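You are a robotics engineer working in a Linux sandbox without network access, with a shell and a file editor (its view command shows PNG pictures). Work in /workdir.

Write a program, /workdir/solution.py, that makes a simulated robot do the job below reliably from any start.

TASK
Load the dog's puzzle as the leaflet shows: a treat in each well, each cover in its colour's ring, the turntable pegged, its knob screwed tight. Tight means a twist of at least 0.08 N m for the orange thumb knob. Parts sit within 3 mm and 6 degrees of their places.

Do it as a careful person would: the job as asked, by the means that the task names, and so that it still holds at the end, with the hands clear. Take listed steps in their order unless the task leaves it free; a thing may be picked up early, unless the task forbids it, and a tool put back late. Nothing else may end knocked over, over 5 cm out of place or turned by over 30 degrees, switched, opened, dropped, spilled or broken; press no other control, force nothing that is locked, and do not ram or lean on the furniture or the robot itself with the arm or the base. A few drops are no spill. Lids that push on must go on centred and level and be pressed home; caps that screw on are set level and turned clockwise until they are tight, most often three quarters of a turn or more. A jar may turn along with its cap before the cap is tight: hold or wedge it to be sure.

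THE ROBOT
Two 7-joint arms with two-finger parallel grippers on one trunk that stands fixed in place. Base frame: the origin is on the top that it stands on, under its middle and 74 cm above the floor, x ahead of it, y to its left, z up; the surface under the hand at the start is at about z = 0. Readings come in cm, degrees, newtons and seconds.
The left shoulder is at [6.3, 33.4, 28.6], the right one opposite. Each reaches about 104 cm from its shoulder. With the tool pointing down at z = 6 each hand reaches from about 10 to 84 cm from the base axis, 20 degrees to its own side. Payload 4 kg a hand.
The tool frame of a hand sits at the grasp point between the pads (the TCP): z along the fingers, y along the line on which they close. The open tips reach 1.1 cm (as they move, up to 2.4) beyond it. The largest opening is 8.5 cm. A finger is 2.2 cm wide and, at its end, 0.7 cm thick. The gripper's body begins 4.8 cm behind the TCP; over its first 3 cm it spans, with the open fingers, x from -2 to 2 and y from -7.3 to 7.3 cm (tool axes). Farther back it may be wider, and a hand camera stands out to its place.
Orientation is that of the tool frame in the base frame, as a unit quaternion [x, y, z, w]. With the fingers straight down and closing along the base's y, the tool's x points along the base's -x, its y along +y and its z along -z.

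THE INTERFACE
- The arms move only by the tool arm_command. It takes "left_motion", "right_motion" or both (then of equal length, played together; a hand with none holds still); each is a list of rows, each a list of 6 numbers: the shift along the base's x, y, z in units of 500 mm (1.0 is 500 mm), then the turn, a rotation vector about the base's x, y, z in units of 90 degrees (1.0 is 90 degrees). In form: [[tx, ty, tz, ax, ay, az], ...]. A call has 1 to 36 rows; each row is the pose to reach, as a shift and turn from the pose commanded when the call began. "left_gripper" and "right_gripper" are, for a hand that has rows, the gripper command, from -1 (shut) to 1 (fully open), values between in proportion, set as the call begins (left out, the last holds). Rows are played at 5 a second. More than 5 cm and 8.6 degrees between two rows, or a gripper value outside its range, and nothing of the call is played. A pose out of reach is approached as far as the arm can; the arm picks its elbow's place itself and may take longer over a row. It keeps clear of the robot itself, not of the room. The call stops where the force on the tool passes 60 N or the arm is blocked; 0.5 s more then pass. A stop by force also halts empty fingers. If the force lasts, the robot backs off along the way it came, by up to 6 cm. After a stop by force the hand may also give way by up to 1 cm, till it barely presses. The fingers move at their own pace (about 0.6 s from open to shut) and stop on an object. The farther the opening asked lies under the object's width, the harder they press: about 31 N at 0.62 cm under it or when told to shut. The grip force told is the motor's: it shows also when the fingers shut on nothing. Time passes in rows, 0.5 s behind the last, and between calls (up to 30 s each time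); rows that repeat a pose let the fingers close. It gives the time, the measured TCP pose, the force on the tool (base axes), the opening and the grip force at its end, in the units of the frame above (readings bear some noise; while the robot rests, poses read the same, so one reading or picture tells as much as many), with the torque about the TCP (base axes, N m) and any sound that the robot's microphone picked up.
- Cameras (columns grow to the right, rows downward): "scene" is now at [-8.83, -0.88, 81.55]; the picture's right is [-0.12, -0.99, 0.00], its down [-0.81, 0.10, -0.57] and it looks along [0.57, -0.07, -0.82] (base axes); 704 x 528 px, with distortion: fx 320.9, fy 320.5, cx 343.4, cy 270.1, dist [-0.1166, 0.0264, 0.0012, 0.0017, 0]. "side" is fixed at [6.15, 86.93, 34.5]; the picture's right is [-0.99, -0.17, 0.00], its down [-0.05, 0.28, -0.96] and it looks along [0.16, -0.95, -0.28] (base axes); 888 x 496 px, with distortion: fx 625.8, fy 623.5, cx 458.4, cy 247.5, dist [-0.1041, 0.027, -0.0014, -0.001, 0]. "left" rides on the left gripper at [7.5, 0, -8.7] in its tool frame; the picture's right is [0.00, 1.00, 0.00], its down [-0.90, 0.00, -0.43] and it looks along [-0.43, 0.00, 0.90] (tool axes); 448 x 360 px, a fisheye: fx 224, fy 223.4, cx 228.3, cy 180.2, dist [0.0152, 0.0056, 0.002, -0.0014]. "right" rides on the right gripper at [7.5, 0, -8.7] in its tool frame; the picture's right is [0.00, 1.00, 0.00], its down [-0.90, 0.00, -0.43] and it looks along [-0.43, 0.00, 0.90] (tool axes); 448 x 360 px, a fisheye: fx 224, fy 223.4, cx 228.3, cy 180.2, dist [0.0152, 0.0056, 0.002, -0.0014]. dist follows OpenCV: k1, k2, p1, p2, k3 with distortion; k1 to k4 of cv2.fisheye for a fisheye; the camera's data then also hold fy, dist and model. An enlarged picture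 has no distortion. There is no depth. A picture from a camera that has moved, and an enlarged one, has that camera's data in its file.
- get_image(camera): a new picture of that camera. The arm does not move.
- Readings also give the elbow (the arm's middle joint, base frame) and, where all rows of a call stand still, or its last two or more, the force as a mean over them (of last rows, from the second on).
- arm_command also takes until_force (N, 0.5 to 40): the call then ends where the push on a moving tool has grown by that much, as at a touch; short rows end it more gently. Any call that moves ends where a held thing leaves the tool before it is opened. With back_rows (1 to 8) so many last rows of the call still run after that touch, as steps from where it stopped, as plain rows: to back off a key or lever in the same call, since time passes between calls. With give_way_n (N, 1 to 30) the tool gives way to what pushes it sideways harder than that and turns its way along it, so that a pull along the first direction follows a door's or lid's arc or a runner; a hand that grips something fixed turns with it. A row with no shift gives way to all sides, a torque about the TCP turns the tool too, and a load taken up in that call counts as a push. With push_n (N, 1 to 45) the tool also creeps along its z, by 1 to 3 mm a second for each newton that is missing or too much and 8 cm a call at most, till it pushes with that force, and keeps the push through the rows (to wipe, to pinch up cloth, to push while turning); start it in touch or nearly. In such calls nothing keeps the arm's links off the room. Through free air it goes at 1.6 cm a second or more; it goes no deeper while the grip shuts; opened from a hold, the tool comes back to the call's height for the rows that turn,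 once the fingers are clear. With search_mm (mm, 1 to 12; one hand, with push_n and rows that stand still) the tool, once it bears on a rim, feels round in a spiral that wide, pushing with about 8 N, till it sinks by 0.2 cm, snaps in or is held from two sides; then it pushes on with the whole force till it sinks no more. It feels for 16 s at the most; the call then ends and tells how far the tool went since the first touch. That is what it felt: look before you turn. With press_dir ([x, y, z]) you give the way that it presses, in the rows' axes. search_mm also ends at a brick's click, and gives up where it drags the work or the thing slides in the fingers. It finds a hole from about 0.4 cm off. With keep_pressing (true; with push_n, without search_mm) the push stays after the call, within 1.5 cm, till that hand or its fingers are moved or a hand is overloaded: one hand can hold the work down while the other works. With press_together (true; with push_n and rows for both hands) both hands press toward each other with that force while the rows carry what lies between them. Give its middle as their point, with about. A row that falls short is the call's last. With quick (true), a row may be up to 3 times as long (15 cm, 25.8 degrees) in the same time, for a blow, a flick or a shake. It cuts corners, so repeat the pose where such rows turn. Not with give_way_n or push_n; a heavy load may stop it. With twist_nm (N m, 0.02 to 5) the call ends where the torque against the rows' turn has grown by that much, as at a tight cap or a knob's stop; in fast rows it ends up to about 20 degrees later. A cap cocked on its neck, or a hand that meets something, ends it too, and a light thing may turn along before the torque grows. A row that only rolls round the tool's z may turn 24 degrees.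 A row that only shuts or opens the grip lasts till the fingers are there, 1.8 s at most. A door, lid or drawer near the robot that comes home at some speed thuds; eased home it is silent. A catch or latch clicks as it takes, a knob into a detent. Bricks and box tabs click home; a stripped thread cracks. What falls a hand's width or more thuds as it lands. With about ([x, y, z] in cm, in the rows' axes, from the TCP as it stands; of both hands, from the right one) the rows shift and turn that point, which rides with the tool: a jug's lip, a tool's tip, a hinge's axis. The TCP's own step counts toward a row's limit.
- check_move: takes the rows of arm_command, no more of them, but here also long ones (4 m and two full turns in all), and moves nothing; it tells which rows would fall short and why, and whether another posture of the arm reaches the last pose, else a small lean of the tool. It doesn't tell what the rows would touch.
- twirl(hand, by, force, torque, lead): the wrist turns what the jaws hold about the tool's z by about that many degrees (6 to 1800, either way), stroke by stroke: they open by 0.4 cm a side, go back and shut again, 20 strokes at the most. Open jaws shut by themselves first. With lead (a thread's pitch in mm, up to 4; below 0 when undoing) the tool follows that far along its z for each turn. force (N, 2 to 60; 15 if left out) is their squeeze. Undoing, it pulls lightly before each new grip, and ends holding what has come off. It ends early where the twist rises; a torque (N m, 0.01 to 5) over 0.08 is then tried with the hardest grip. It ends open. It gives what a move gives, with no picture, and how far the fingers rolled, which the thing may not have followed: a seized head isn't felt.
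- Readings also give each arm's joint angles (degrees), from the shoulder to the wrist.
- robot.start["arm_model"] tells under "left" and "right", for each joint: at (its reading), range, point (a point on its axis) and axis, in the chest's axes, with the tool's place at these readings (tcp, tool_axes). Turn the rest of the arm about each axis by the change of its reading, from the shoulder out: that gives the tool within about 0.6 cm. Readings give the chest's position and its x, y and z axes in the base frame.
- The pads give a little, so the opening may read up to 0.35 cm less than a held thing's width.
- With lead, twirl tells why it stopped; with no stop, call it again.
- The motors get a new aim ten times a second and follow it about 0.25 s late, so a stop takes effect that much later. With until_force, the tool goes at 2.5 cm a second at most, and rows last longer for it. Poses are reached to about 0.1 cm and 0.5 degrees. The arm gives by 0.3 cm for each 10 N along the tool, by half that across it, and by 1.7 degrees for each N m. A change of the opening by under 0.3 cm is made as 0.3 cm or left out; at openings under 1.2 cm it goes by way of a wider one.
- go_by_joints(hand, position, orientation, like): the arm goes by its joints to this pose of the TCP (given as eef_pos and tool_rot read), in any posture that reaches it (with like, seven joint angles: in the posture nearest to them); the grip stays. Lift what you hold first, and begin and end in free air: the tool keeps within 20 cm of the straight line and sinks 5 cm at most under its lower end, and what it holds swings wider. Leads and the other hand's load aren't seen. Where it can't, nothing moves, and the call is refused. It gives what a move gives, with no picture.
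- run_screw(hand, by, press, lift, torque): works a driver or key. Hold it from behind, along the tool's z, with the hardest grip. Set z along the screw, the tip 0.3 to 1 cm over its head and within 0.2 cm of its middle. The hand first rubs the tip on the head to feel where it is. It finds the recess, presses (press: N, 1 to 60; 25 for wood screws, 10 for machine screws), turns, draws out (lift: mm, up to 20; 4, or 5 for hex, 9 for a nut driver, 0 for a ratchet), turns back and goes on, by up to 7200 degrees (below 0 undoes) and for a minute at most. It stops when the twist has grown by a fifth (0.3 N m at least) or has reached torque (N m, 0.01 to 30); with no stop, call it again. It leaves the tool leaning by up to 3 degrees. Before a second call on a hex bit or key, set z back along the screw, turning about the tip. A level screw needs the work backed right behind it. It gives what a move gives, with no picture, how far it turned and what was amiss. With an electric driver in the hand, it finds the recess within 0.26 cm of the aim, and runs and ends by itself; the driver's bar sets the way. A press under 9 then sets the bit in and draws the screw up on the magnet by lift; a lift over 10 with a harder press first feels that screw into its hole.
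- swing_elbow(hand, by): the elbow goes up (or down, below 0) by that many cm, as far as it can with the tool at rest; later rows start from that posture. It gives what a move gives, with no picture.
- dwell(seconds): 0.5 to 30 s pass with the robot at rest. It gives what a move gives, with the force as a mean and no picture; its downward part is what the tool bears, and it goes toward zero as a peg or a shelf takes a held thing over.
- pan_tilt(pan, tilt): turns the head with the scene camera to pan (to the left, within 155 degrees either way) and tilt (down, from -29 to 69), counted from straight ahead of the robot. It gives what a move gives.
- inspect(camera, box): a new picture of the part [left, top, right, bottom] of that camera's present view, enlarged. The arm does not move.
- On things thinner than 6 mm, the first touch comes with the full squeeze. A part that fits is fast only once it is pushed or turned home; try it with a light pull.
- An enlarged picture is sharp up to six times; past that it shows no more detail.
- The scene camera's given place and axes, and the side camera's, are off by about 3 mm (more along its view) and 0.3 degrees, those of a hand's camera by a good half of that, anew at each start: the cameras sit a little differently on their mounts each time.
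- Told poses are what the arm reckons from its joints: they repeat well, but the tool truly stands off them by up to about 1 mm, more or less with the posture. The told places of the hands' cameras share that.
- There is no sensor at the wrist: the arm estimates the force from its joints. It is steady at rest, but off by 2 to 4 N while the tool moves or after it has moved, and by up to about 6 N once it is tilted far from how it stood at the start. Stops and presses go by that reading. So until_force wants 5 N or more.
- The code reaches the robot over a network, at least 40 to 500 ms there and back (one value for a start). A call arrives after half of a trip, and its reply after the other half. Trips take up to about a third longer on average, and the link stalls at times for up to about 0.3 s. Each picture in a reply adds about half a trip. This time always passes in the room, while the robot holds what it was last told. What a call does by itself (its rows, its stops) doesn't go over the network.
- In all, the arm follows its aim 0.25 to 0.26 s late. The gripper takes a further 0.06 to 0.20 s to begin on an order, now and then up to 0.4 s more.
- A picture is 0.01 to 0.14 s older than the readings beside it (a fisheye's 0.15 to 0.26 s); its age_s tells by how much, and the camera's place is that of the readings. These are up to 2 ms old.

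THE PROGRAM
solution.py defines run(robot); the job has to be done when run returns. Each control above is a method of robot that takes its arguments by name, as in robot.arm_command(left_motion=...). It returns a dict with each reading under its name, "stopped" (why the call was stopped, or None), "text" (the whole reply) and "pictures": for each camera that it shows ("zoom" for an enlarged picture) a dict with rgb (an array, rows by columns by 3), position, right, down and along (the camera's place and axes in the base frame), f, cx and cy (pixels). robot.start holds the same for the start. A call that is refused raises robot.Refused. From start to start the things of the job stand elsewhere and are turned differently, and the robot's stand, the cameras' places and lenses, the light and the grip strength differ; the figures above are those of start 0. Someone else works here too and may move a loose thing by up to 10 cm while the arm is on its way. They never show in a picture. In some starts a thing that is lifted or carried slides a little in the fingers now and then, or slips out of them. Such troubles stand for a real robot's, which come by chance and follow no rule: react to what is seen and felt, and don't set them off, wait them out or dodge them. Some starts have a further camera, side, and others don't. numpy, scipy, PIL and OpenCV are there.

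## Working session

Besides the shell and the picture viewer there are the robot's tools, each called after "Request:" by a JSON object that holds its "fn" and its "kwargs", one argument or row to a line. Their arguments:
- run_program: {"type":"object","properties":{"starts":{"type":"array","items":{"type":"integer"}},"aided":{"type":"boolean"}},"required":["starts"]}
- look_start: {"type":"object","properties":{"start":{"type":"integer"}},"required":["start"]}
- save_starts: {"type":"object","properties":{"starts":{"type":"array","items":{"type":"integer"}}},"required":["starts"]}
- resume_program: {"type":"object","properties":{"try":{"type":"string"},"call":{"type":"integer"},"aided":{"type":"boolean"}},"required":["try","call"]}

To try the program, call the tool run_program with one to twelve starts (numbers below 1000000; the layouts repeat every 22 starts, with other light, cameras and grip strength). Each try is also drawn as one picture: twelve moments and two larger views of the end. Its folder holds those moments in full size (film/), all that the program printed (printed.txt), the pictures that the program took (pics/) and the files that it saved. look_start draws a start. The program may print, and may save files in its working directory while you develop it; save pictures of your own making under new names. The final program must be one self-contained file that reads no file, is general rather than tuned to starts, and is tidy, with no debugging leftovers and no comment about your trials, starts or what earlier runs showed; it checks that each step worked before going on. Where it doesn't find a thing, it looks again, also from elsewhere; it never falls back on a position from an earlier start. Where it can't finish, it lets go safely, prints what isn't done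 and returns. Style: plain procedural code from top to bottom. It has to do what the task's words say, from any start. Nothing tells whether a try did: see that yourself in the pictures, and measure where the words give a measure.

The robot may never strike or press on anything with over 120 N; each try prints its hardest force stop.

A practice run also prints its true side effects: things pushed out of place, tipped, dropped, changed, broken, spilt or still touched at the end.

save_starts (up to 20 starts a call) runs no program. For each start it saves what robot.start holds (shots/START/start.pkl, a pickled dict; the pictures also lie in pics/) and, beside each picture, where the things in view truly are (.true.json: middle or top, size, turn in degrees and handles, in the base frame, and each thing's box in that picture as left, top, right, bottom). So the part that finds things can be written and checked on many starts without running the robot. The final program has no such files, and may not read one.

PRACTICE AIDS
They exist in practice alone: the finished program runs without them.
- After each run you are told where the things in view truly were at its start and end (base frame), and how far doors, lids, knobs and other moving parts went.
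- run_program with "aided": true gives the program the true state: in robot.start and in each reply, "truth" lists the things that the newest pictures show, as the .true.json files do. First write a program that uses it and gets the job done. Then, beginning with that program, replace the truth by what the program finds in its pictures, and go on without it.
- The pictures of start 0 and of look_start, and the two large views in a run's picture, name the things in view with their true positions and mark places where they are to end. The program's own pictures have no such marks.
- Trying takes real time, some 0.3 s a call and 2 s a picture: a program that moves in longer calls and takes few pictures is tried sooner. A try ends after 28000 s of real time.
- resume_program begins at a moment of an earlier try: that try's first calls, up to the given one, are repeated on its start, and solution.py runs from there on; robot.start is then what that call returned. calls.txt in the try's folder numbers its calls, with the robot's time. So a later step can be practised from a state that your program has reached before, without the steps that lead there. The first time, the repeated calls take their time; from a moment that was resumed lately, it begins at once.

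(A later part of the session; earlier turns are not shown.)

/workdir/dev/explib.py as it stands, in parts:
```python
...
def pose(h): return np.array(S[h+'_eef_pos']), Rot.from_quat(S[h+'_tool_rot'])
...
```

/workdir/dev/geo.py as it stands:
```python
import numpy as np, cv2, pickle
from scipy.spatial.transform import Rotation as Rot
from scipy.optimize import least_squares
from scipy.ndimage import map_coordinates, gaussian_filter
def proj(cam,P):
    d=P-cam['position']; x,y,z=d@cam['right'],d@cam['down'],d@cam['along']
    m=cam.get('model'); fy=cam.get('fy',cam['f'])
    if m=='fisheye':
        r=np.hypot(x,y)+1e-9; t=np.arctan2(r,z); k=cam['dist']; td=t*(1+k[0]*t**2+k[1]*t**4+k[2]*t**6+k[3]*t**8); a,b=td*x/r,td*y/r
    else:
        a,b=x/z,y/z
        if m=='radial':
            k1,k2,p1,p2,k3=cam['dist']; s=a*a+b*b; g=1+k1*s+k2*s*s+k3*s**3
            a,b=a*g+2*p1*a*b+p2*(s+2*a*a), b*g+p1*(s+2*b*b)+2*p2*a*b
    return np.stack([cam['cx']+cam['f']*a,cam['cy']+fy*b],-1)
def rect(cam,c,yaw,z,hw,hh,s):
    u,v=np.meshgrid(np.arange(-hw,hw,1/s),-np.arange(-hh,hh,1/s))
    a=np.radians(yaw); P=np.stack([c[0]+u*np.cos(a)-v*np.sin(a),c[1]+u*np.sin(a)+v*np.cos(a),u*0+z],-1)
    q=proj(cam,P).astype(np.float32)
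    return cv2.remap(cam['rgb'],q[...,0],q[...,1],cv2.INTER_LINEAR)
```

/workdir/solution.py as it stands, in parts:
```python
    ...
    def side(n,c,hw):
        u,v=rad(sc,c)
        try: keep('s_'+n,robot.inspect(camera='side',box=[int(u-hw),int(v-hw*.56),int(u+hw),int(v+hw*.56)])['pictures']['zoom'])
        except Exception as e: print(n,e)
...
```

Request:
{"fn": "run_program", "kwargs": {
  "starts": [0],
  "aided": true
}}

```text
start 0: the program crashed; ended at 122 s after 95 calls; force stops 0; side effects: none; picture: runs/006_start0/film.png
truly, at the start (base frame, cm): puzzle board middle [24.3, -12.0, 3.2], turned -101.0 degrees; dog treat middle [33.2, -37.9, 1.3], turned -97.0 degrees; dog treat middle [32.0, -43.0, 1.3], turned -117.0 degrees; dog treat middle [30.3, -47.9, 1.3], turned -85.0 degrees; dog treat middle [27.5, -39.0, 1.3], turned -110.0 degrees; dog treat middle [26.0, -44.2, 1.3], turned -91.0 degrees; red puzzle cover middle [20.8, -57.9, 1.9], turned 139.0 degrees; yellow puzzle cover middle [34.3, 36.6, 1.9], turned 33.0 degrees; green puzzle cover middle [43.9, -24.5, 1.9], turned 145.0 degrees; puzzle turntable middle [19.5, 16.5, 1.0], turned 69.0 degrees; locking peg middle [40.3, 2.2, 2.6], turned -101.0 degrees; orange thumb knob middle [48.7, 8.2, 0.9], turned -161.0 degrees; leaflet middle [62.9, -13.5, 13.3], turned -90.0 degrees; treat tray middle [29.3, -42.3, 0.4], turned -105.0 degrees
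truly, at the end (base frame, cm): puzzle board middle [24.3, -12.0, 3.2], turned -101.0 degrees; dog treat middle [33.2, -37.9, 1.3], turned -97.0 degrees; dog treat middle [32.0, -43.0, 1.3], turned -117.0 degrees; dog treat middle [30.3, -47.9, 1.3], turned -85.0 degrees; dog treat middle [27.5, -39.0, 1.3], turned -110.0 degrees; dog treat middle [26.0, -44.2, 1.3], turned -91.0 degrees; red puzzle cover middle [20.8, -57.9, 1.9], turned 139.0 degrees; yellow puzzle cover middle [34.3, 36.6, 1.9], turned 33.0 degrees; green puzzle cover middle [43.9, -24.5, 1.9], turned 145.0 degrees; puzzle turntable middle [19.5, 16.5, 1.0], turned 69.0 degrees; locking peg middle [40.3, 2.2, 2.6], turned -101.0 degrees; orange thumb knob middle [48.7, 8.2, 0.9], turned -161.0 degrees; peg stand middle [37.0, 27.5, 1.5], turned -90.0 degrees; leaflet middle [62.9, -13.5, 13.3], turned -90.0 degrees
el [20.9, 25.19, 67.1] [29.5, 23.6, -2.8, 122.9, 2.2, 33.7, 55.9] F [-0.8, 0.7, 2.1] w 5.5 []
move left [34.99 15.01 10.01] -> [34.99, 15.0, 10.0] None el [20.9, 25.19, 67.1] [29.5, 23.6, -2.8, 122.9, 2.2, 33.7, 55.9] F [-0.8, 0.9, 2.1] w 3.46 []
move left [34.99 15.   10.  ] -> [34.99, 15.0, 10.0] None el [20.9, 25.19, 67.1] [29.5, 23.6, -2.8, 122.9, 2.2, 33.6, 55.9] F [-0.8, 0.9, 2.0] w 1.73 []
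move left [34.99 15.   10.  ] -> [34.98, 15.0, 10.0] None el [20.9, 25.19, 67.1] [29.5, 23.6, -2.8, 122.9, 2.2, 33.6, 55.9] F [-0.9, 1.0, 2.1] w 0.0 []
goj left [35 15 10] -> [35.0, 15.01, 9.95] None dt 6.4 like [32.0, 24.0, 0.0, 123.0, 0.0, 33.0, -32.0] [32.0, 23.6, 0.6, 123.0, -0.5, 33.5, -31.2] ang 0.16
move left [35.  15.   3.5] -> [34.97, 15.0, 3.53] None el [25.78, 21.3, 63.89] [31.9, 33.0, 0.4, 126.0, -0.8, 21.1, -31.0] F [1.2, -1.6, -1.0] w 0.0 []
move left [35.  15.   1.5] -> [34.99, 14.99, 2.39] stopped in row 8 (left hand): the force on the tool changed by as much as was asked; the commanded pose now lies on the row's line, as far along as the tool got el [26.6, 20.71, 63.11] [32.1, 34.8, 0.5, 126.6, -0.6, 18.5, -30.9] F [-0.6, -0.2, 0.6] w 0.0 []
0, -210.0]
chest position: [0.01, 0.01, 28.58]
chest axes: [[1.0, 0.0, 0.0], [0.0, 1.0, 0.0], [0.0, 0.0, 1.0]]
head pan, tilt: [-7.0, 55.0]
stopped in row 8 (left hand): the force on the tool changed by as much as was asked; the commanded pose now lies on the row's line, as far along as the tool got
move left [35 15 16] -> [34.98, 15.0, 16.02] None el [16.1, 27.2, 69.0] [32.3, 16.0, 0.8, 118.6, -0.2, 45.2, -31.3] F [0.1, -0.9, 0.2] w 0.0 []
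goj left [28  0 18] -> [28.07, 0.03, 18.0] None dt 9.6 like [43.0, 32.0, 0.0, 93.0, -18.0, 74.0, 144.0] [43.2, 32.4, 0.3, 92.7, -17.6, 74.6, 144.5] ang 0.31
Traceback (most recent call last):
  File "solution.py", line 89, in run
    zoom(robot,h,'pole',[5,0,8],100)
    ~~~~^^^^^^^^^^^^^^^^^^^^^^^^^^^^
  File "solution.py", line 33, in zoom
    r=robot.inspect(camera=h,box=[int(u-half),int(v-half*.8),int(u+half),int(v+half*.8)])
Refused: -71 is not a number from 0 to 360
```

```bash
cd /workdir/runs/006_start0; grep "^goj" printed.txt | cut -c1-200 | head -16; ls *.png | tr '\n' ' '; python3 -c "
import cv2,numpy as np,glob
f=lambda n: cv2.resize(cv2.imread('s_'+n+'.png'),(666,372))
L=['turntable','knob','cover','pole','peg','post','grip85','grip17','gripb']
try: cv2.imwrite('/tmp/a.png',np.vstack([np.hstack([f(n) for n in L[i:i+3]]) for i in (0,3,6)]))
except Exception as e: print(e)
"
```

```text
goj right [ 36 -40  45] -> [36.03, -39.98, 45.03] None dt 6.8 like [-13.0, -0.0, 0.0, 81.0, -0.0, 100.0, -47.0] [7.9, -0.7, 21.1, 80.9, 0.2, 99.9, -46.8] ang 0.25
goj left [40 10 30] -> [39.99, 9.98, 30.01] None dt 3.3 like [34.0, 15.0, 0.0, 91.0, 0.0, 75.0, 136.0] [30.8, 14.8, -4.2, 90.6, 1.2, 74.4, 135.1] ang 0.35
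goj left [25.64 -5.13 14.  ] -> [25.67, -5.12, 13.98] None dt 2.2 like [63.0, 28.0, 0.0, 104.0, -0.0, 48.0, 117.0] [60.9, 27.7, -2.2, 104.2, 1.2, 48.2, 116.4] ang 0.11
goj left [25.64 -5.13 14.  ] -> [25.65, -5.07, 13.99] None dt 6.7 like [63.0, 28.0, 0.0, 104.0, 0.0, 48.0, 27.0] [61.6, 27.5, -1.4, 104.4, 1.0, 48.0, 26.4] ang 0.16
goj left [25.64 -5.13 14.  ] -> [25.64, -5.11, 14.01] None dt 6.6 like [63.0, 28.0, 0.0, 104.0, 0.0, 48.0, -63.0] [62.6, 27.5, 0.2, 104.4, -0.3, 48.0, -62.0] ang 0.32
goj left [25.64 -5.13 14.  ] -> [25.63, -5.12, 14.0] None dt 6.6 like [63.0, 28.0, 0.0, 104.0, 0.0, 48.0, -153.0] [63.7, 27.5, 1.5, 104.4, -0.9, 48.1, -151.7] ang 0.23
goj left [ 22.96 -18.87  14.  ] -> [22.92, -18.87, 14.02] None dt 3.3 like [72.0, 40.0, 0.0, 79.0, 0.0, 60.0, -152.0] [71.7, 40.4, -0.1, 79.5, 0.0, 60.1, -151.9] ang 0.24
goj left [ 22.96 -18.87  14.  ] -> [22.97, -18.85, 13.97] None dt 6.5 like [72.0, 40.0, 0.0, 79.0, 0.0, 60.0, -62.0] [71.4, 40.6, -0.5, 79.1, 0.2, 60.5, -61.7] ang 0.34
goj left [ 22.96 -18.87  14.  ] -> [22.95, -18.89, 14.0] None dt 6.5 like [72.0, 40.0, 0.0, 79.0, 0.0, 60.0, 28.0] [70.8, 40.6, -1.8, 79.2, 1.5, 60.3, 27.0] ang 0.16
goj left [ 22.96 -18.87  14.  ] -> [22.98, -18.84, 14.03] None dt 6.5 like [72.0, 40.0, 0.0, 79.0, 0.0, 60.0, 118.0] [72.4, 40.3, 1.2, 79.6, -0.9, 60.0, 119.0] ang 0.12
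goj left [21.5 14.5 13. ] -> [21.55, 14.48, 13.0] None dt 4.5 like [50.0, 9.0, 0.0, 137.0, -0.0, 34.0, 130.0] [48.8, 9.3, -0.8, 136.9, 0.1, 33.9, 130.4] ang 0.28
goj left [21.5 14.5 13. ] -> [21.49, 14.5, 12.94] None dt 6.5 like [50.0, 9.0, 0.0, 137.0, -0.0, 34.0, 40.0] [49.7, 9.4, -0.2, 137.1, 0.3, 33.7, 39.8] ang 0.23
goj left [21.5 14.5 13. ] -> [21.47, 14.52, 12.97] None dt 6.5 like [50.0, 9.0, 0.0, 137.0, -0.0, 34.0, -50.0] [50.4, 9.1, 0.9, 137.3, -0.5, 33.5, -48.8] ang 0.28
goj left [21.5 14.5 13. ] -> [21.52, 14.52, 12.94] None dt 6.5 like [50.0, 9.0, 0.0, 137.0, -0.0, 34.0, -140.0] [52.2, 9.2, 3.1, 137.3, -1.1, 33.4, -138.3] ang 0.16
goj left [35 15 10] -> [34.99, 15.0, 10.0] None dt 11.8 like [32.0, 24.0, 0.0, 123.0, 0.0, 33.0, 58.0] [29.5, 23.6, -2.8, 122.8, 2.2, 33.7, 55.9] ang 0.23
goj left [35 15 10] -> [35.0, 15.01, 9.95] None dt 6.4 like [32.0, 24.0, 0.0, 123.0, 0.0, 33.0, -32.0] [32.0, 23.6, 0.6, 123.0, -0.5, 33.5, -31.2] ang 0.16
b0.png b0_w.png b1.png b1_w.png b2.png b2_w.png b3.png b3_w.png b4.png b4_w.png b5.png b5_w.png b6.png b6_w.png b7.png b7_w.png f0.png f17.png f35.png f55.png f85.png film.png p0.png p0_w.png p1.png p1_w.png p2.png p2_w.png p3.png p3_w.png pole_w.png s_cover.png s_grip0.png s_grip17.png s_grip35.png s_grip55.png s_grip85.png s_gripb.png s_knob.png s_leaf.png s_peg.png s_pole.png s_post.png s_stand.png s_turntable.png t0.png t0_w.png t1.png t1_w.png t2.png t2_w.png t3.png t3_w.png 
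```

View /tmp/a.png

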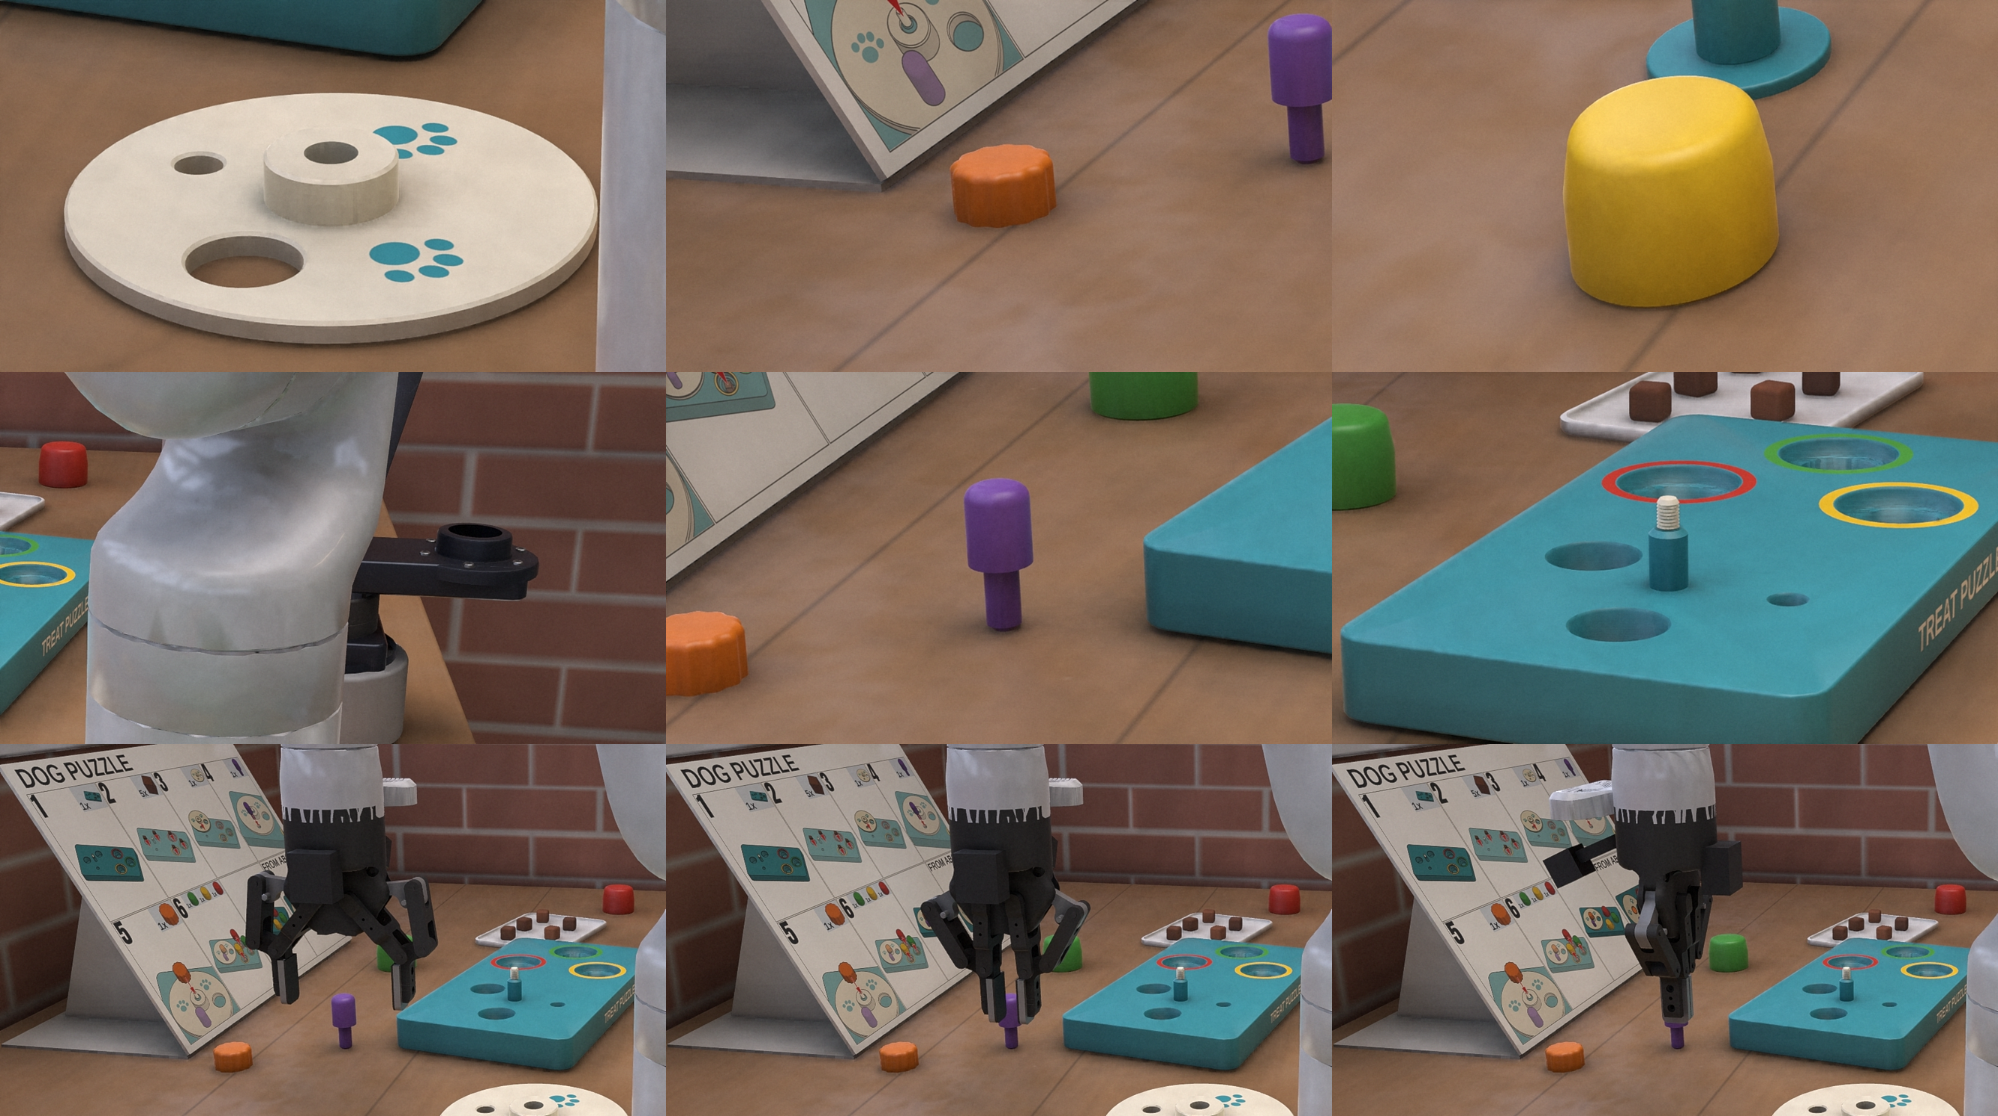

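```bash
cd /workdir; cat >> dev/geo.py <<'E'
def circ(r,z,c=(0,0),n=72):
    a=np.linspace(0,2*np.pi,n,endpoint=False); return np.c_[c[0]+r*np.cos(a),c[1]+r*np.sin(a),np.full(n,z)]
def edges(img,uv,nr,reach):
    s=np.arange(-reach-1,reach+1.01,0.5); t=np.c_[-nr[:,1],nr[:,0]]
    prof=0
    for k in(-1,0,1):
        q=(uv[:,None]+nr[:,None]*s[None,:,None]+k*t[:,None]).astype(np.float32)
        prof=prof+cv2.remap(img,q[...,0],q[...,1],cv2.INTER_LINEAR)/3
    g=np.linalg.norm(prof[:,2:]-prof[:,:-2],axis=2); i=np.clip(g.argmax(1),1,g.shape[1]-2); j=np.arange(len(i))
    a,b,c=g[j,i-1],g[j,i],g[j,i+1]; off=s[1:-1][i]+0.5*np.clip(0.5*(a-c)/(a-2*b+c-1e-9),-1,1)
    ok=(b>=a)&(b>=c)&(b>4)&(uv>reach+2).all(1)&(uv[:,0]<img.shape[1]-reach-3)&(uv[:,1]<img.shape[0]-reach-3)
    return uv+nr*off[:,None],ok,b
def mount(cam,m):
    c=dict(cam); A=np.c_[cam['right'],cam['down'],cam['along']]
    c['position']=cam['position']+A@m[:3]; B=A@Rot.from_rotvec(m[3:]).as_matrix(); c['right'],c['down'],c['along']=B.T
    return c
def hull(cam,P,step=5):
    uv=proj(cam,P); idx=cv2.convexHull(uv.astype(np.float32),returnPoints=False)[:,0]
    a,b=idx,np.roll(idx,-1); L=np.linalg.norm(uv[b]-uv[a],axis=1); cum=np.r_[0,np.cumsum(L)]
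    s=np.arange(0,cum[-1],step); k=np.searchsorted(cum,s,side='right')-1; w=(s-cum[k])/L[k]
    t=(uv[b]-uv[a])[k]/L[k,None]; n=np.c_[t[:,1],-t[:,0]]
    if ((uv[a[k]]-uv.mean(0))*n).sum()<0: n=-n
    return a[k],b[k],w[:,None],n
def ba(views,pieces,x0,reaches=(8,5,3,2,2),extra=None,camf=None,draw=None):
    """pieces(x)-> dict name: world points ; views: list of (cam, names)"""
    x=np.array(x0,float)
    ims=[cv2.GaussianBlur(c['rgb'].astype(np.float32),(0,0),0.7) for c,_ in views]
    for reach in reaches:
        obs=[];W=pieces(x)
        for vi,(cam,names) in enumerate(views):
            cm=camf(cam,x,vi)
            for n in names:
                sel=None
                if isinstance(n,tuple): n,sel=n
                a,b,w,nr=hull(cm,W[n]); uv=proj(cm,W[n][a]*(1-w)+W[n][b]*w)
                e,ok,g=edges(ims[vi],uv,nr,reach)
                if sel: ok&=sel(nr)
                if ok.sum()>5: obs.append((vi,n,a[ok],b[ok],w[ok],nr[ok],e[ok]))
        def res(x,split=False):
            W=pieces(x); cms=[camf(c,x,i) for i,(c,_) in enumerate(views)]
            r=[((proj(cms[vi],W[n][a]*(1-w)+W[n][b]*w)-e)*nr).sum(1) for vi,n,a,b,w,nr,e in obs]
            return r if split else np.concatenate(r+([extra(x)] if extra else []))
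        x=least_squares(res,x,loss='cauchy',f_scale=0.5,max_nfev=15).x
    r=res(x,True); st={}
    for o,q in zip(obs,r): st.setdefault(o[1],[]).append(q)
    print({k:round(float(np.median(abs(np.concatenate(v)))),2) for k,v in st.items()})
    if draw:
        W=pieces(x); out=[]
        for vi,(cam,names) in enumerate(views):
            im=cv2.resize(cam['rgb'],None,fx=2,fy=2)
            for n in names:
                n=n[0] if isinstance(n,tuple) else n
                a,b,w,nr=hull(camf(cam,x,vi),W[n]); uv=proj(camf(cam,x,vi),W[n][a]*(1-w)+W[n][b]*w)
                for u in uv: cv2.circle(im,(int(u[0]*2+1),int(u[1]*2+1)),1,(255,0,255),-1)
            out.append(im)
        draw(out)
    return x
E
cat > /tmp/t.py <<'E'
import sys; sys.path.insert(0,'/workdir/dev')
from geo import *
np.set_printoptions(precision=3,suppress=True,linewidth=150)
P=pickle.load(open('/workdir/runs/006_start0/pics.pkl','rb'))
# x: pose(3) H, mount(6), feats
F={'w1':(-11.5,0,1.73),'w2':(-4.75,3.9,1.73),'ph':(-7,-4.5,.72),'r':(5.25,4.55,3.05),'y':(5.2,-4.55,3.05),'g':(11.35,0,3.05)}
x0=[24.3,-12,np.radians(-101),3.4]+[0]*6+[v for f in F.values() for v in f]+[2.45, -7,0,0.65,5.3,0.35,6.45]
def pieces(x):
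    R=Rot.from_euler('z',x[2]).as_matrix(); W={}
    for i,n in enumerate(F):
        f=x[10+3*i:13+3*i]; W[n]=circ(f[2],x[3],f)
        if n in 'ryg': W[n+'i']=circ(x[28],x[3],f)
    W['post']=np.r_[circ(x[31],x[3],x[29:31]),circ(x[31],x[32],x[29:31])]
    W['stud']=np.r_[circ(x[33],x[32]+.2,x[29:31]),circ(x[33],x[34]-0.07,x[29:31]),circ(x[33]-.07,x[34],x[29:31])]
    return {k:v@R.T+[x[0],x[1],0] for k,v in W.items()}
views=[(P['b%d'%i],['w1','w2','ph']+['r','y']) for i in range(4)]+[(P['b%d'%i],['r','y','g','ri','yi','gi']) for i in range(4,8)]+[(P['p%d'%i],[('post',lambda n:n[:,1]<.3),('stud',lambda n:n[:,1]>-.3)]) for i in range(4)]
def draw(o): cv2.imwrite('/tmp/a.png',np.hstack([o[0],o[8]])[:,:,::-1])
x=ba(views,pieces,x0,extra=lambda x:np.r_[x[4:7]/.2,x[7:10]/.003,(x[29]+7)*1e3,x[30]*1e3,x[11]*1e3],camf=lambda c,x,i:mount(c,x[4:10]),draw=draw)
print(x[:2],np.degrees(x[2]),'H',x[3],'mount',x[4:7],np.degrees(x[7:10])); print(x[10:28].reshape(-1,3)); print(x[28:])
np.save('/tmp/m0.npy',x[4:10])
E
python3 /tmp/t.py
```

```text
{'w1': 0.26, 'w2': 0.26, 'ph': 0.29, 'y': 0.26, 'r': 0.2, 'g': 0.22, 'ri': 0.41, 'yi': 0.3, 'gi': 0.5, 'post': 0.32}
[ 24.354 -12.154] -100.39327081364553 H 2.4285489252588954 mount [ 0.417 -0.155 -0.031] [-0.263 -1.115  2.185]
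[[-11.548  -0.      1.808]
 [ -4.512   3.62    1.805]
 [ -7.201  -4.79    0.751]
 [  5.541   4.461   3.142]
 [  5.082  -4.873   3.153]
 [ 11.595  -0.508   3.136]]
[   2.544   -7.       0.       0.723 -128.765    0.014    2.229]
```

View /tmp/a.png

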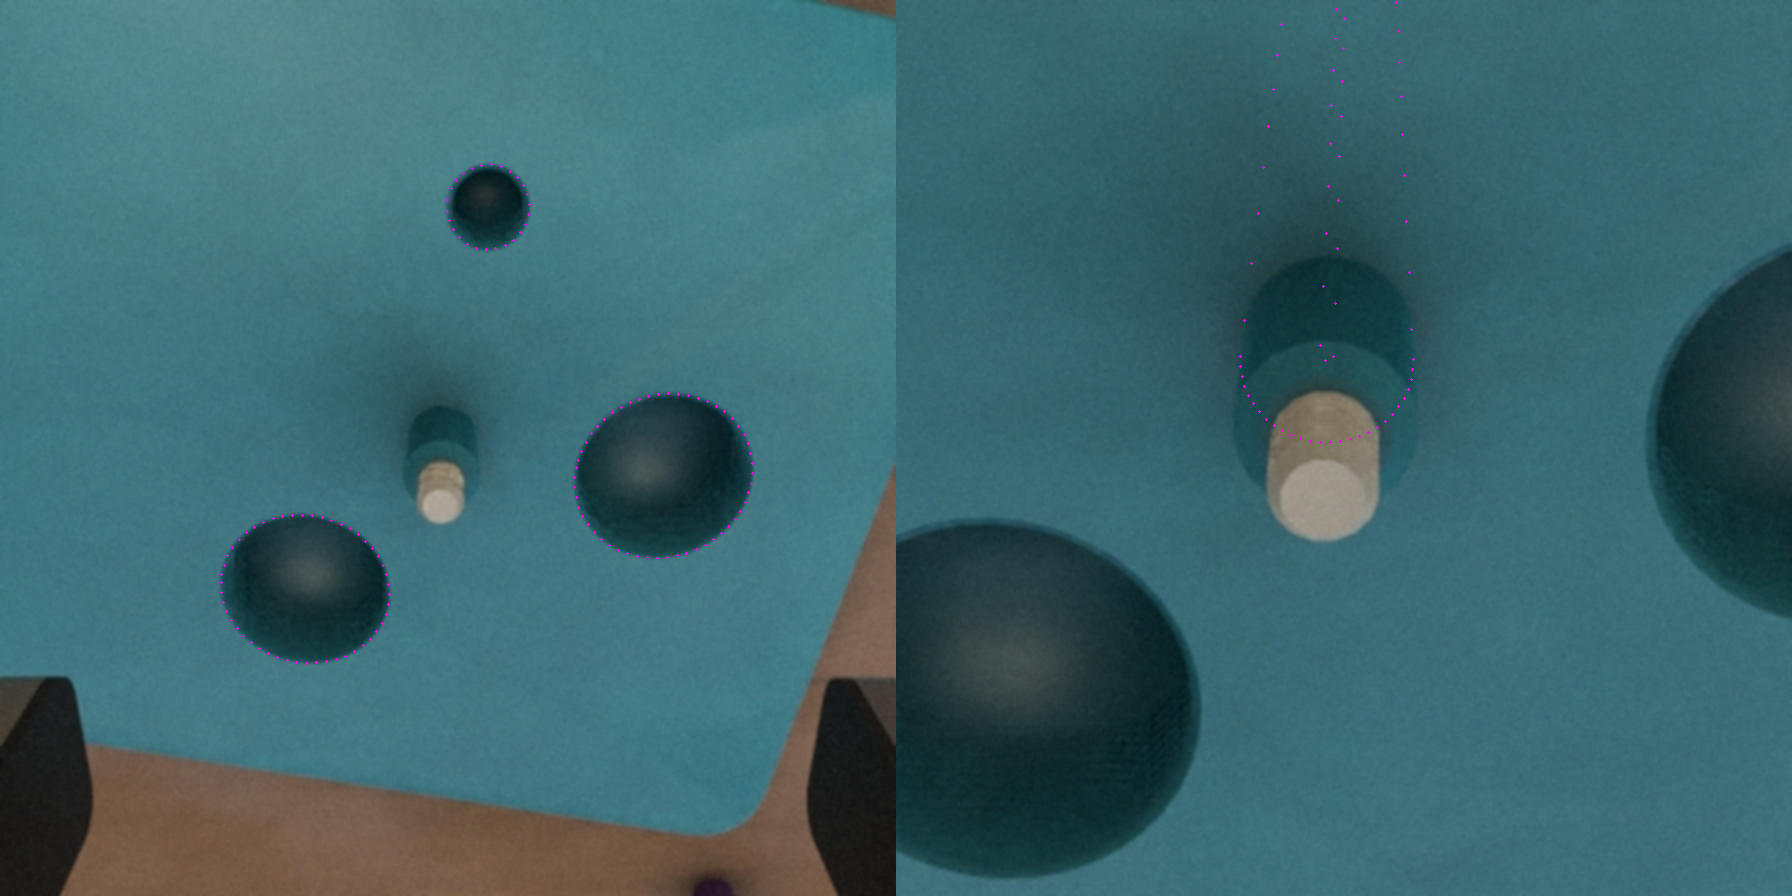

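```bash
cd /workdir; python3 - <<'E'
import re
s=open('dev/geo.py').read()
s=s.replace("return r if split else np.concatenate(r+([extra(x)] if extra else []))","return r if split else np.concatenate([0.5*np.sign(q)*np.sqrt(np.log1p((q/.5)**2)) for q in r]+([extra(x)] if extra else []))")
s=s.replace("least_squares(res,x,loss='cauchy',f_scale=0.5,max_nfev=15)","least_squares(res,x,max_nfev=12,x_scale='jac')")
open('dev/geo.py','w').write(s)
E
cat > /tmp/t.py <<'E'
import sys; sys.path.insert(0,'/workdir/dev')
from geo import *
np.set_printoptions(precision=3,suppress=True,linewidth=150)
P=pickle.load(open('/workdir/runs/006_start0/pics.pkl','rb'))
F={'w1':(-11.5,0,1.73),'w2':(-4.75,3.9,1.73),'ph':(-7,-4.5,.72),'r':(5.25,4.55,3.05),'y':(5.2,-4.55,3.05),'g':(11.35,0,3.05)}
x0=[24.3,-12,np.radians(-101),3.3]+[0]*6+[v for f in F.values() for v in f]+[2.45, -7,0,0.65,5.1,0.37,6.45]+[0]*6*12
def pieces(x):
    R=Rot.from_euler('z',x[2]).as_matrix(); W={}
    for i,n in enumerate(F):
        f=x[10+3*i:13+3*i]; W[n]=circ(f[2],x[3],f)
        if n in 'ryg': W[n+'i']=circ(x[28],x[3],f)
    W['post']=np.r_[circ(x[31],x[3],x[29:31]),circ(x[31],x[32],x[29:31])]
    W['stud']=np.r_[circ(x[33],x[32]+.3,x[29:31]),circ(x[33],x[34]-0.07,x[29:31]),circ(x[33]-.07,x[34],x[29:31])]
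    return {k:v@R.T+[x[0],x[1],0] for k,v in W.items()}
x0=np.array(x0[:35],float)
views=[(P['b%d'%i],['w1','w2','ph']+['r','y']) for i in range(4)]+[(P['b%d'%i],['r','y','g','ri','yi','gi']) for i in range(4,8)]
ex=lambda x:np.r_[x[4:7]/.2*8,x[7:10]/.003*8,(x[11]-x[26])*1e3,(x[11])*1e3,(x[25]-x0[25])*1e3,(x[29:35]-x0[29:35])*.01]
x=ba(views,pieces,x0,extra=ex,camf=lambda c,x,i:mount(c,x[4:10]))
print(x[:2],np.degrees(x[2]),'H',x[3],'mount',x[4:7],np.degrees(x[7:10])); print(x[10:28].reshape(-1,3)); print(x[28:])
np.save('/tmp/x0.npy',x)
# side camera pose from board
sv=[(P['s_post'],['w1','w2','ph','r','y','g'])]
m=ba(sv,lambda m:pieces(x),np.zeros(6),reaches=(20,12,8,5,3,2),extra=lambda m:np.r_[m[:3]/.4,m[3:]/.005],camf=lambda c,m,i:mount(c,m))
print('side',m[:3],np.degrees(m[3:])); np.save('/tmp/side.npy',m)
c=mount(P['s_post'],m); im=cv2.resize(c['rgb'],None,fx=3,fy=3,interpolation=cv2.INTER_CUBIC)
R=Rot.from_euler('z',x[2]).as_matrix(); pc=R@np.r_[(x[10]+4.55),0,0]+[x[0],x[1],0]
for z in np.arange(0,3.6,.5):
    u=proj(c,pc+[0,0,x[3]+z])*3+1; cv2.line(im,(int(u[0]-100),int(u[1])),(int(u[0]-70),int(u[1])),(255,0,255)); cv2.circle(im,(int(u[0]),int(u[1])),1,(255,0,0),-1); cv2.putText(im,str(z),(int(u[0]-135),int(u[1]+4)),0,.45,(255,255,255))
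u=u.astype(int); cv2.imwrite('/tmp/a.png',cv2.resize(im[u[1]-30:u[1]+520,u[0]-250:u[0]+250,::-1],None,fx=1.5,fy=1.5))
E
python3 /tmp/t.py
```

```text
{'w1': 0.27, 'w2': 0.32, 'ph': 0.3, 'y': 0.23, 'r': 0.23, 'g': 0.21, 'ri': 0.43, 'yi': 0.33, 'gi': 0.49}
[ 24.079 -12.297] -100.68318330425623 H 2.6689498192925147 mount [0.063 0.011 0.005] [-0.024  0.011 -0.007]
[[-11.688  -0.      1.786]
 [ -4.916   3.905   1.782]
 [ -7.171  -4.519   0.742]
 [  5.143   4.618   3.104]
 [  5.13   -4.614   3.115]
 [ 11.35   -0.      3.098]]
[ 2.514 -7.     0.     0.65   5.1    0.37   6.45 ]
{'w1': 0.21, 'w2': 0.25, 'ph': 0.4, 'r': 0.18, 'y': 0.13, 'g': 0.19}
side [ 0.127  0.395 -0.306] [-0.101  0.065  0.075]
```

View /tmp/a.png

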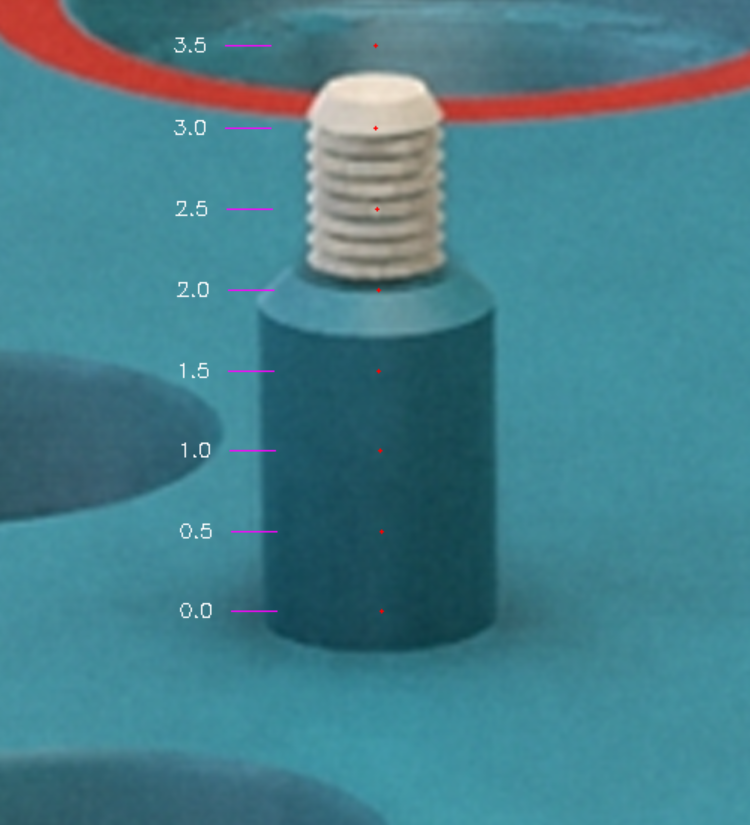

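```bash
cd /workdir; cat > /tmp/t.py <<'E'
import sys; sys.path.insert(0,'/workdir/dev')
from geo import *
np.set_printoptions(precision=3,suppress=True,linewidth=150)
P=pickle.load(open('/workdir/runs/006_start0/pics.pkl','rb'))
F=['w1','w2','ph','r','y','g']
x0=np.load('/tmp/x0.npy')[:29]
def pieces(x):
    R=Rot.from_euler('z',x[2]).as_matrix(); W={}
    for i,n in enumerate(F):
        f=x[10+3*i:13+3*i]; W[n]=circ(f[2],x[3],f)
        if n in 'ryg': W[n+'i']=circ(x[28],x[3],f)
    return {k:v@R.T+[x[0],x[1],0] for k,v in W.items()}
views=[(P['b%d'%i],['w1','w2','ph']+['r','y']) for i in range(4)]+[(P['b%d'%i],['r','y','g','ri','yi','gi']) for i in range(4,8)]
ex=lambda x:np.r_[x[4:7]/.3,x[7:10]/.003*2,(x[11]-x[26])*1e3,(x[11])*1e3,(x[25]-11.4)*1e3,(x[3]-3.2)*1e3]
x0[3]=3.2; x0[4:7]=[0,.23,-.48]
x=ba(views,pieces,x0,extra=ex,camf=lambda c,x,i:mount(c,x[4:10]))
print(x[:2],np.degrees(x[2]),'H',x[3],'mount',x[4:7],np.degrees(x[7:10])); print(x[10:28].reshape(-1,3)); print(x[28:])
M=x[4:10]; np.save('/tmp/x1.npy',x)
sv=[(P['s_post'],['w1','w2','ph','r','y','g'])]
m=ba(sv,lambda m:pieces(x),np.zeros(6),reaches=(20,12,8,5,3,2),extra=lambda m:np.r_[m[:3]/.4,m[3:]/.005],camf=lambda c,m,i:mount(c,m))
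print('side',m[:3],np.degrees(m[3:])); np.save('/tmp/side.npy',m)
out=[]
for n in ['t0','t2']:
    im=rect(mount(P[n],M),[19.5,16.5],69,0.6,8,8,45).copy()
    for k in range(-7,8): 
        cv2.line(im,(int((k+8)*45),0),(int((k+8)*45),720),(255,0,255) if k==0 else (200,200,255),1); cv2.line(im,(0,int((k+8)*45)),(720,int((k+8)*45)),(255,0,255) if k==0 else (200,200,255),1)
    out.append(im)
row1=np.hstack(out); out=[]
for n,c,hw in [('s_peg',[40.3,2.2],3),('s_knob',[48.7,8.2],3),('s_cover',[34.3,36.6],3),('s_turntable',[19.5,16.5],3)]:
    cam=mount(P[n],m); d=np.r_[c,0]-cam['position']; d[2]=0; d/=np.linalg.norm(d); e=np.array([d[1],-d[0],0])
    u,v=np.meshgrid(np.arange(-3,3,1/60),np.arange(6,-1,-1/60)); Q=np.r_[c,0]+u[...,None]*e+v[...,None]*[0,0,1]; q=proj(cam,Q).astype(np.float32)
    im=cv2.remap(cam['rgb'],q[...,0],q[...,1],cv2.INTER_CUBIC)
    for k in range(-3,4): cv2.line(im,((k+3)*60,0),((k+3)*60,420),(255,255,255),1)
    for k in range(0,7): cv2.line(im,(0,k*60),(360,k*60),(255,255,255),1)
    out.append(im); print(n,'elev',np.degrees(np.arctan2(cam['position'][2],np.linalg.norm((np.r_[c,0]-cam['position'])[:2]))))
cv2.imwrite('/tmp/a.png',np.vstack([row1,np.hstack(out)])[:,:,::-1])
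E
python3 /tmp/t.py
```

```text
{'w1': 0.26, 'w2': 0.29, 'ph': 0.3, 'y': 0.24, 'r': 0.19, 'g': 0.2, 'ri': 0.44, 'yi': 0.34, 'gi': 0.52}
[ 24.091 -12.241] -100.66685839176779 H 3.1999940012636516 mount [ 0.077  0.184 -0.44 ] [-0.161 -0.024 -0.053]
[[-11.623  -0.      1.783]
 [ -4.863   3.902   1.78 ]
 [ -7.112  -4.511   0.741]
 [  5.201   4.609   3.099]
 [  5.191  -4.609   3.111]
 [ 11.4    -0.      3.093]]
[2.51]
{'w1': 0.18, 'w2': 0.25, 'ph': 0.37, 'r': 0.18, 'y': 0.12, 'g': 0.15}
side [ 0.105 -0.091 -0.319] [-0.089  0.076  0.059]
s_peg elev 20.72445199876301
s_knob elev 21.11576360722513
s_cover elev 30.88812624853629
s_turntable elev 25.726484282400463
```

View /tmp/a.png

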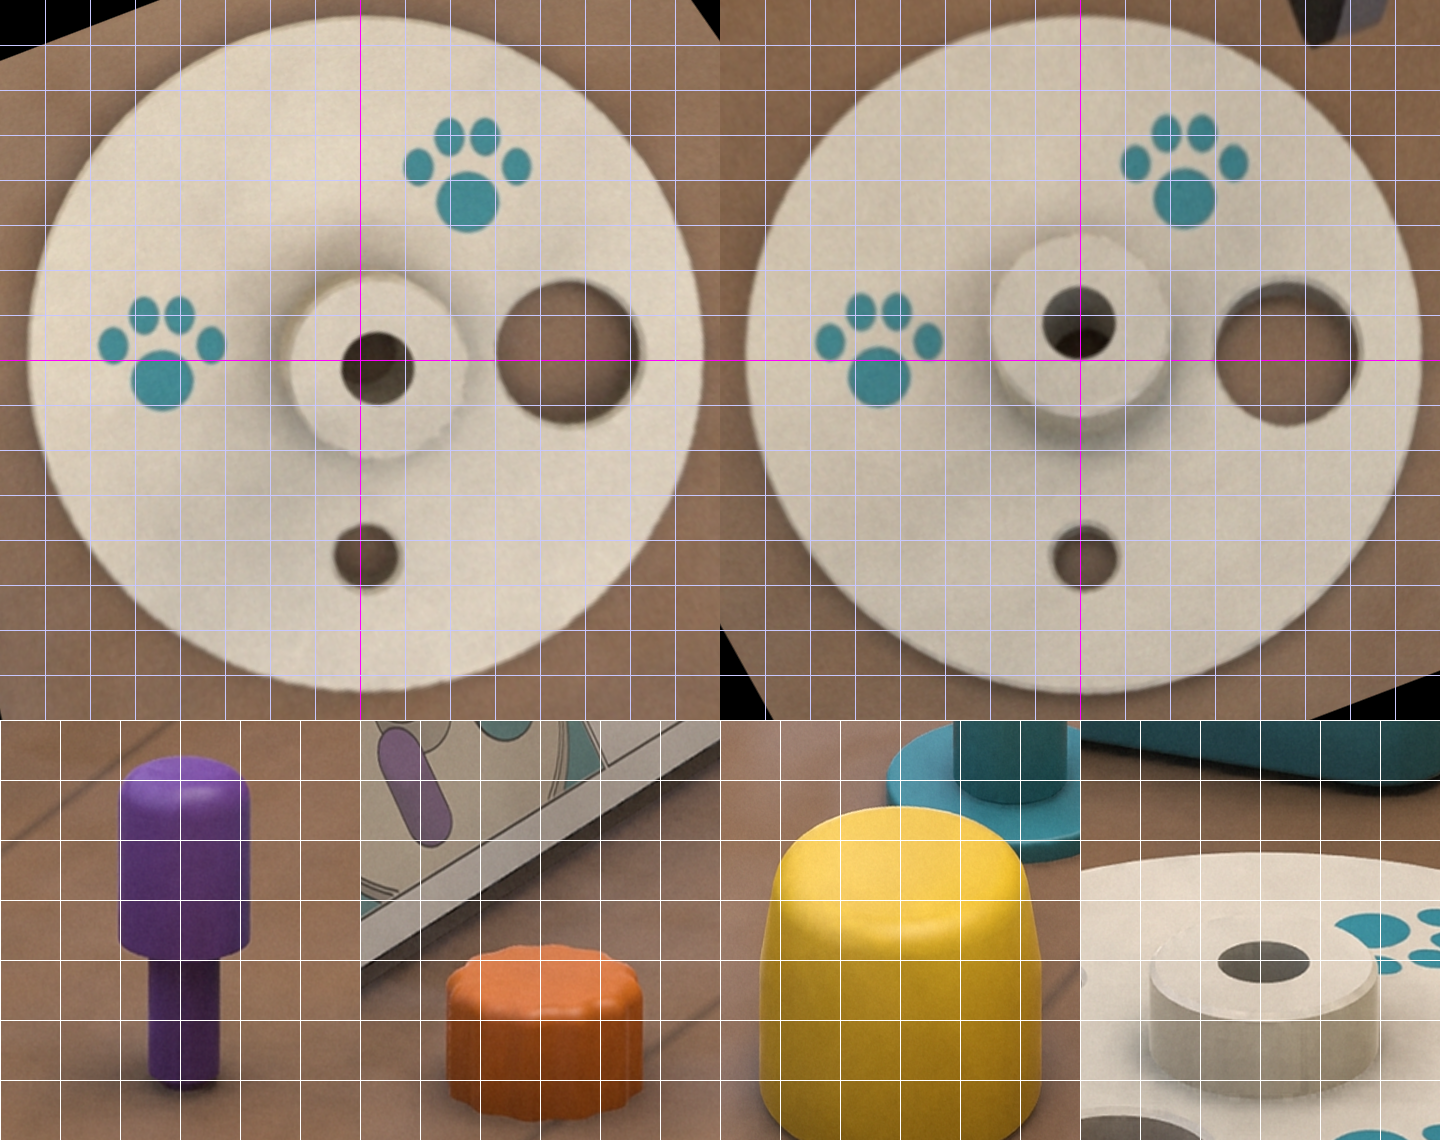

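Request:
{"fn": "save_starts", "kwargs": {
  "starts": [22,23,24,25,26,27,28,29,30,31,32,33,34,35,36,37,38,39,40,41]
}}

```text
shots/22: start.pkl, pics/000_scene.true.json, pics/000_right.true.json, pics/000_left.true.json, pics/000_side.true.json
shots/23: start.pkl, pics/000_scene.true.json, pics/000_right.true.json, pics/000_left.true.json, pics/000_side.true.json
shots/24: start.pkl, pics/000_scene.true.json, pics/000_right.true.json, pics/000_left.true.json, pics/000_side.true.json
shots/25: start.pkl, pics/000_scene.true.json, pics/000_right.true.json, pics/000_left.true.json, pics/000_side.true.json
shots/26: start.pkl, pics/000_scene.true.json, pics/000_right.true.json, pics/000_left.true.json, pics/000_side.true.json
shots/27: start.pkl, pics/000_scene.true.json, pics/000_right.true.json, pics/000_left.true.json, pics/000_side.true.json
shots/28: start.pkl, pics/000_scene.true.json, pics/000_right.true.json, pics/000_left.true.json, pics/000_side.true.json
shots/29: start.pkl, pics/000_scene.true.json, pics/000_right.true.json, pics/000_left.true.json, pics/000_side.true.json
shots/30: start.pkl, pics/000_scene.true.json, pics/000_right.true.json, pics/000_left.true.json, pics/000_side.true.json
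shots/31: start.pkl, pics/000_scene.true.json, pics/000_right.true.json, pics/000_left.true.json, pics/000_side.true.json
shots/32: start.pkl, pics/000_scene.true.json, pics/000_right.true.json, pics/000_left.true.json, pics/000_side.true.json
shots/33: start.pkl, pics/000_scene.true.json, pics/000_right.true.json, pics/000_left.true.json, pics/000_side.true.json
shots/34: start.pkl, pics/000_scene.true.json, pics/000_right.true.json, pics/000_left.true.json, pics/000_side.true.json
shots/35: start.pkl, pics/000_scene.true.json, pics/000_right.true.json, pics/000_left.true.json, pics/000_side.true.json
shots/36: start.pkl, pics/000_scene.true.json, pics/000_right.true.json, pics/000_left.true.json, pics/000_side.true.json
shots/37: start.pkl, pics/000_scene.true.json, pics/000_right.true.json, pics/000_left.true.json, pics/000_side.true.json
shots/38: start.pkl, pics/000_scene.true.json, pics/000_right.true.json, pics/000_left.true.json, pics/000_side.true.json
shots/39: start.pkl, pics/000_scene.true.json, pics/000_right.true.json, pics/000_left.true.json, pics/000_side.true.json
shots/40: start.pkl, pics/000_scene.true.json, pics/000_right.true.json, pics/000_left.true.json, pics/000_side.true.json
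shots/41: start.pkl, pics/000_scene.true.json, pics/000_right.true.json, pics/000_left.true.json, pics/000_side.true.json
```

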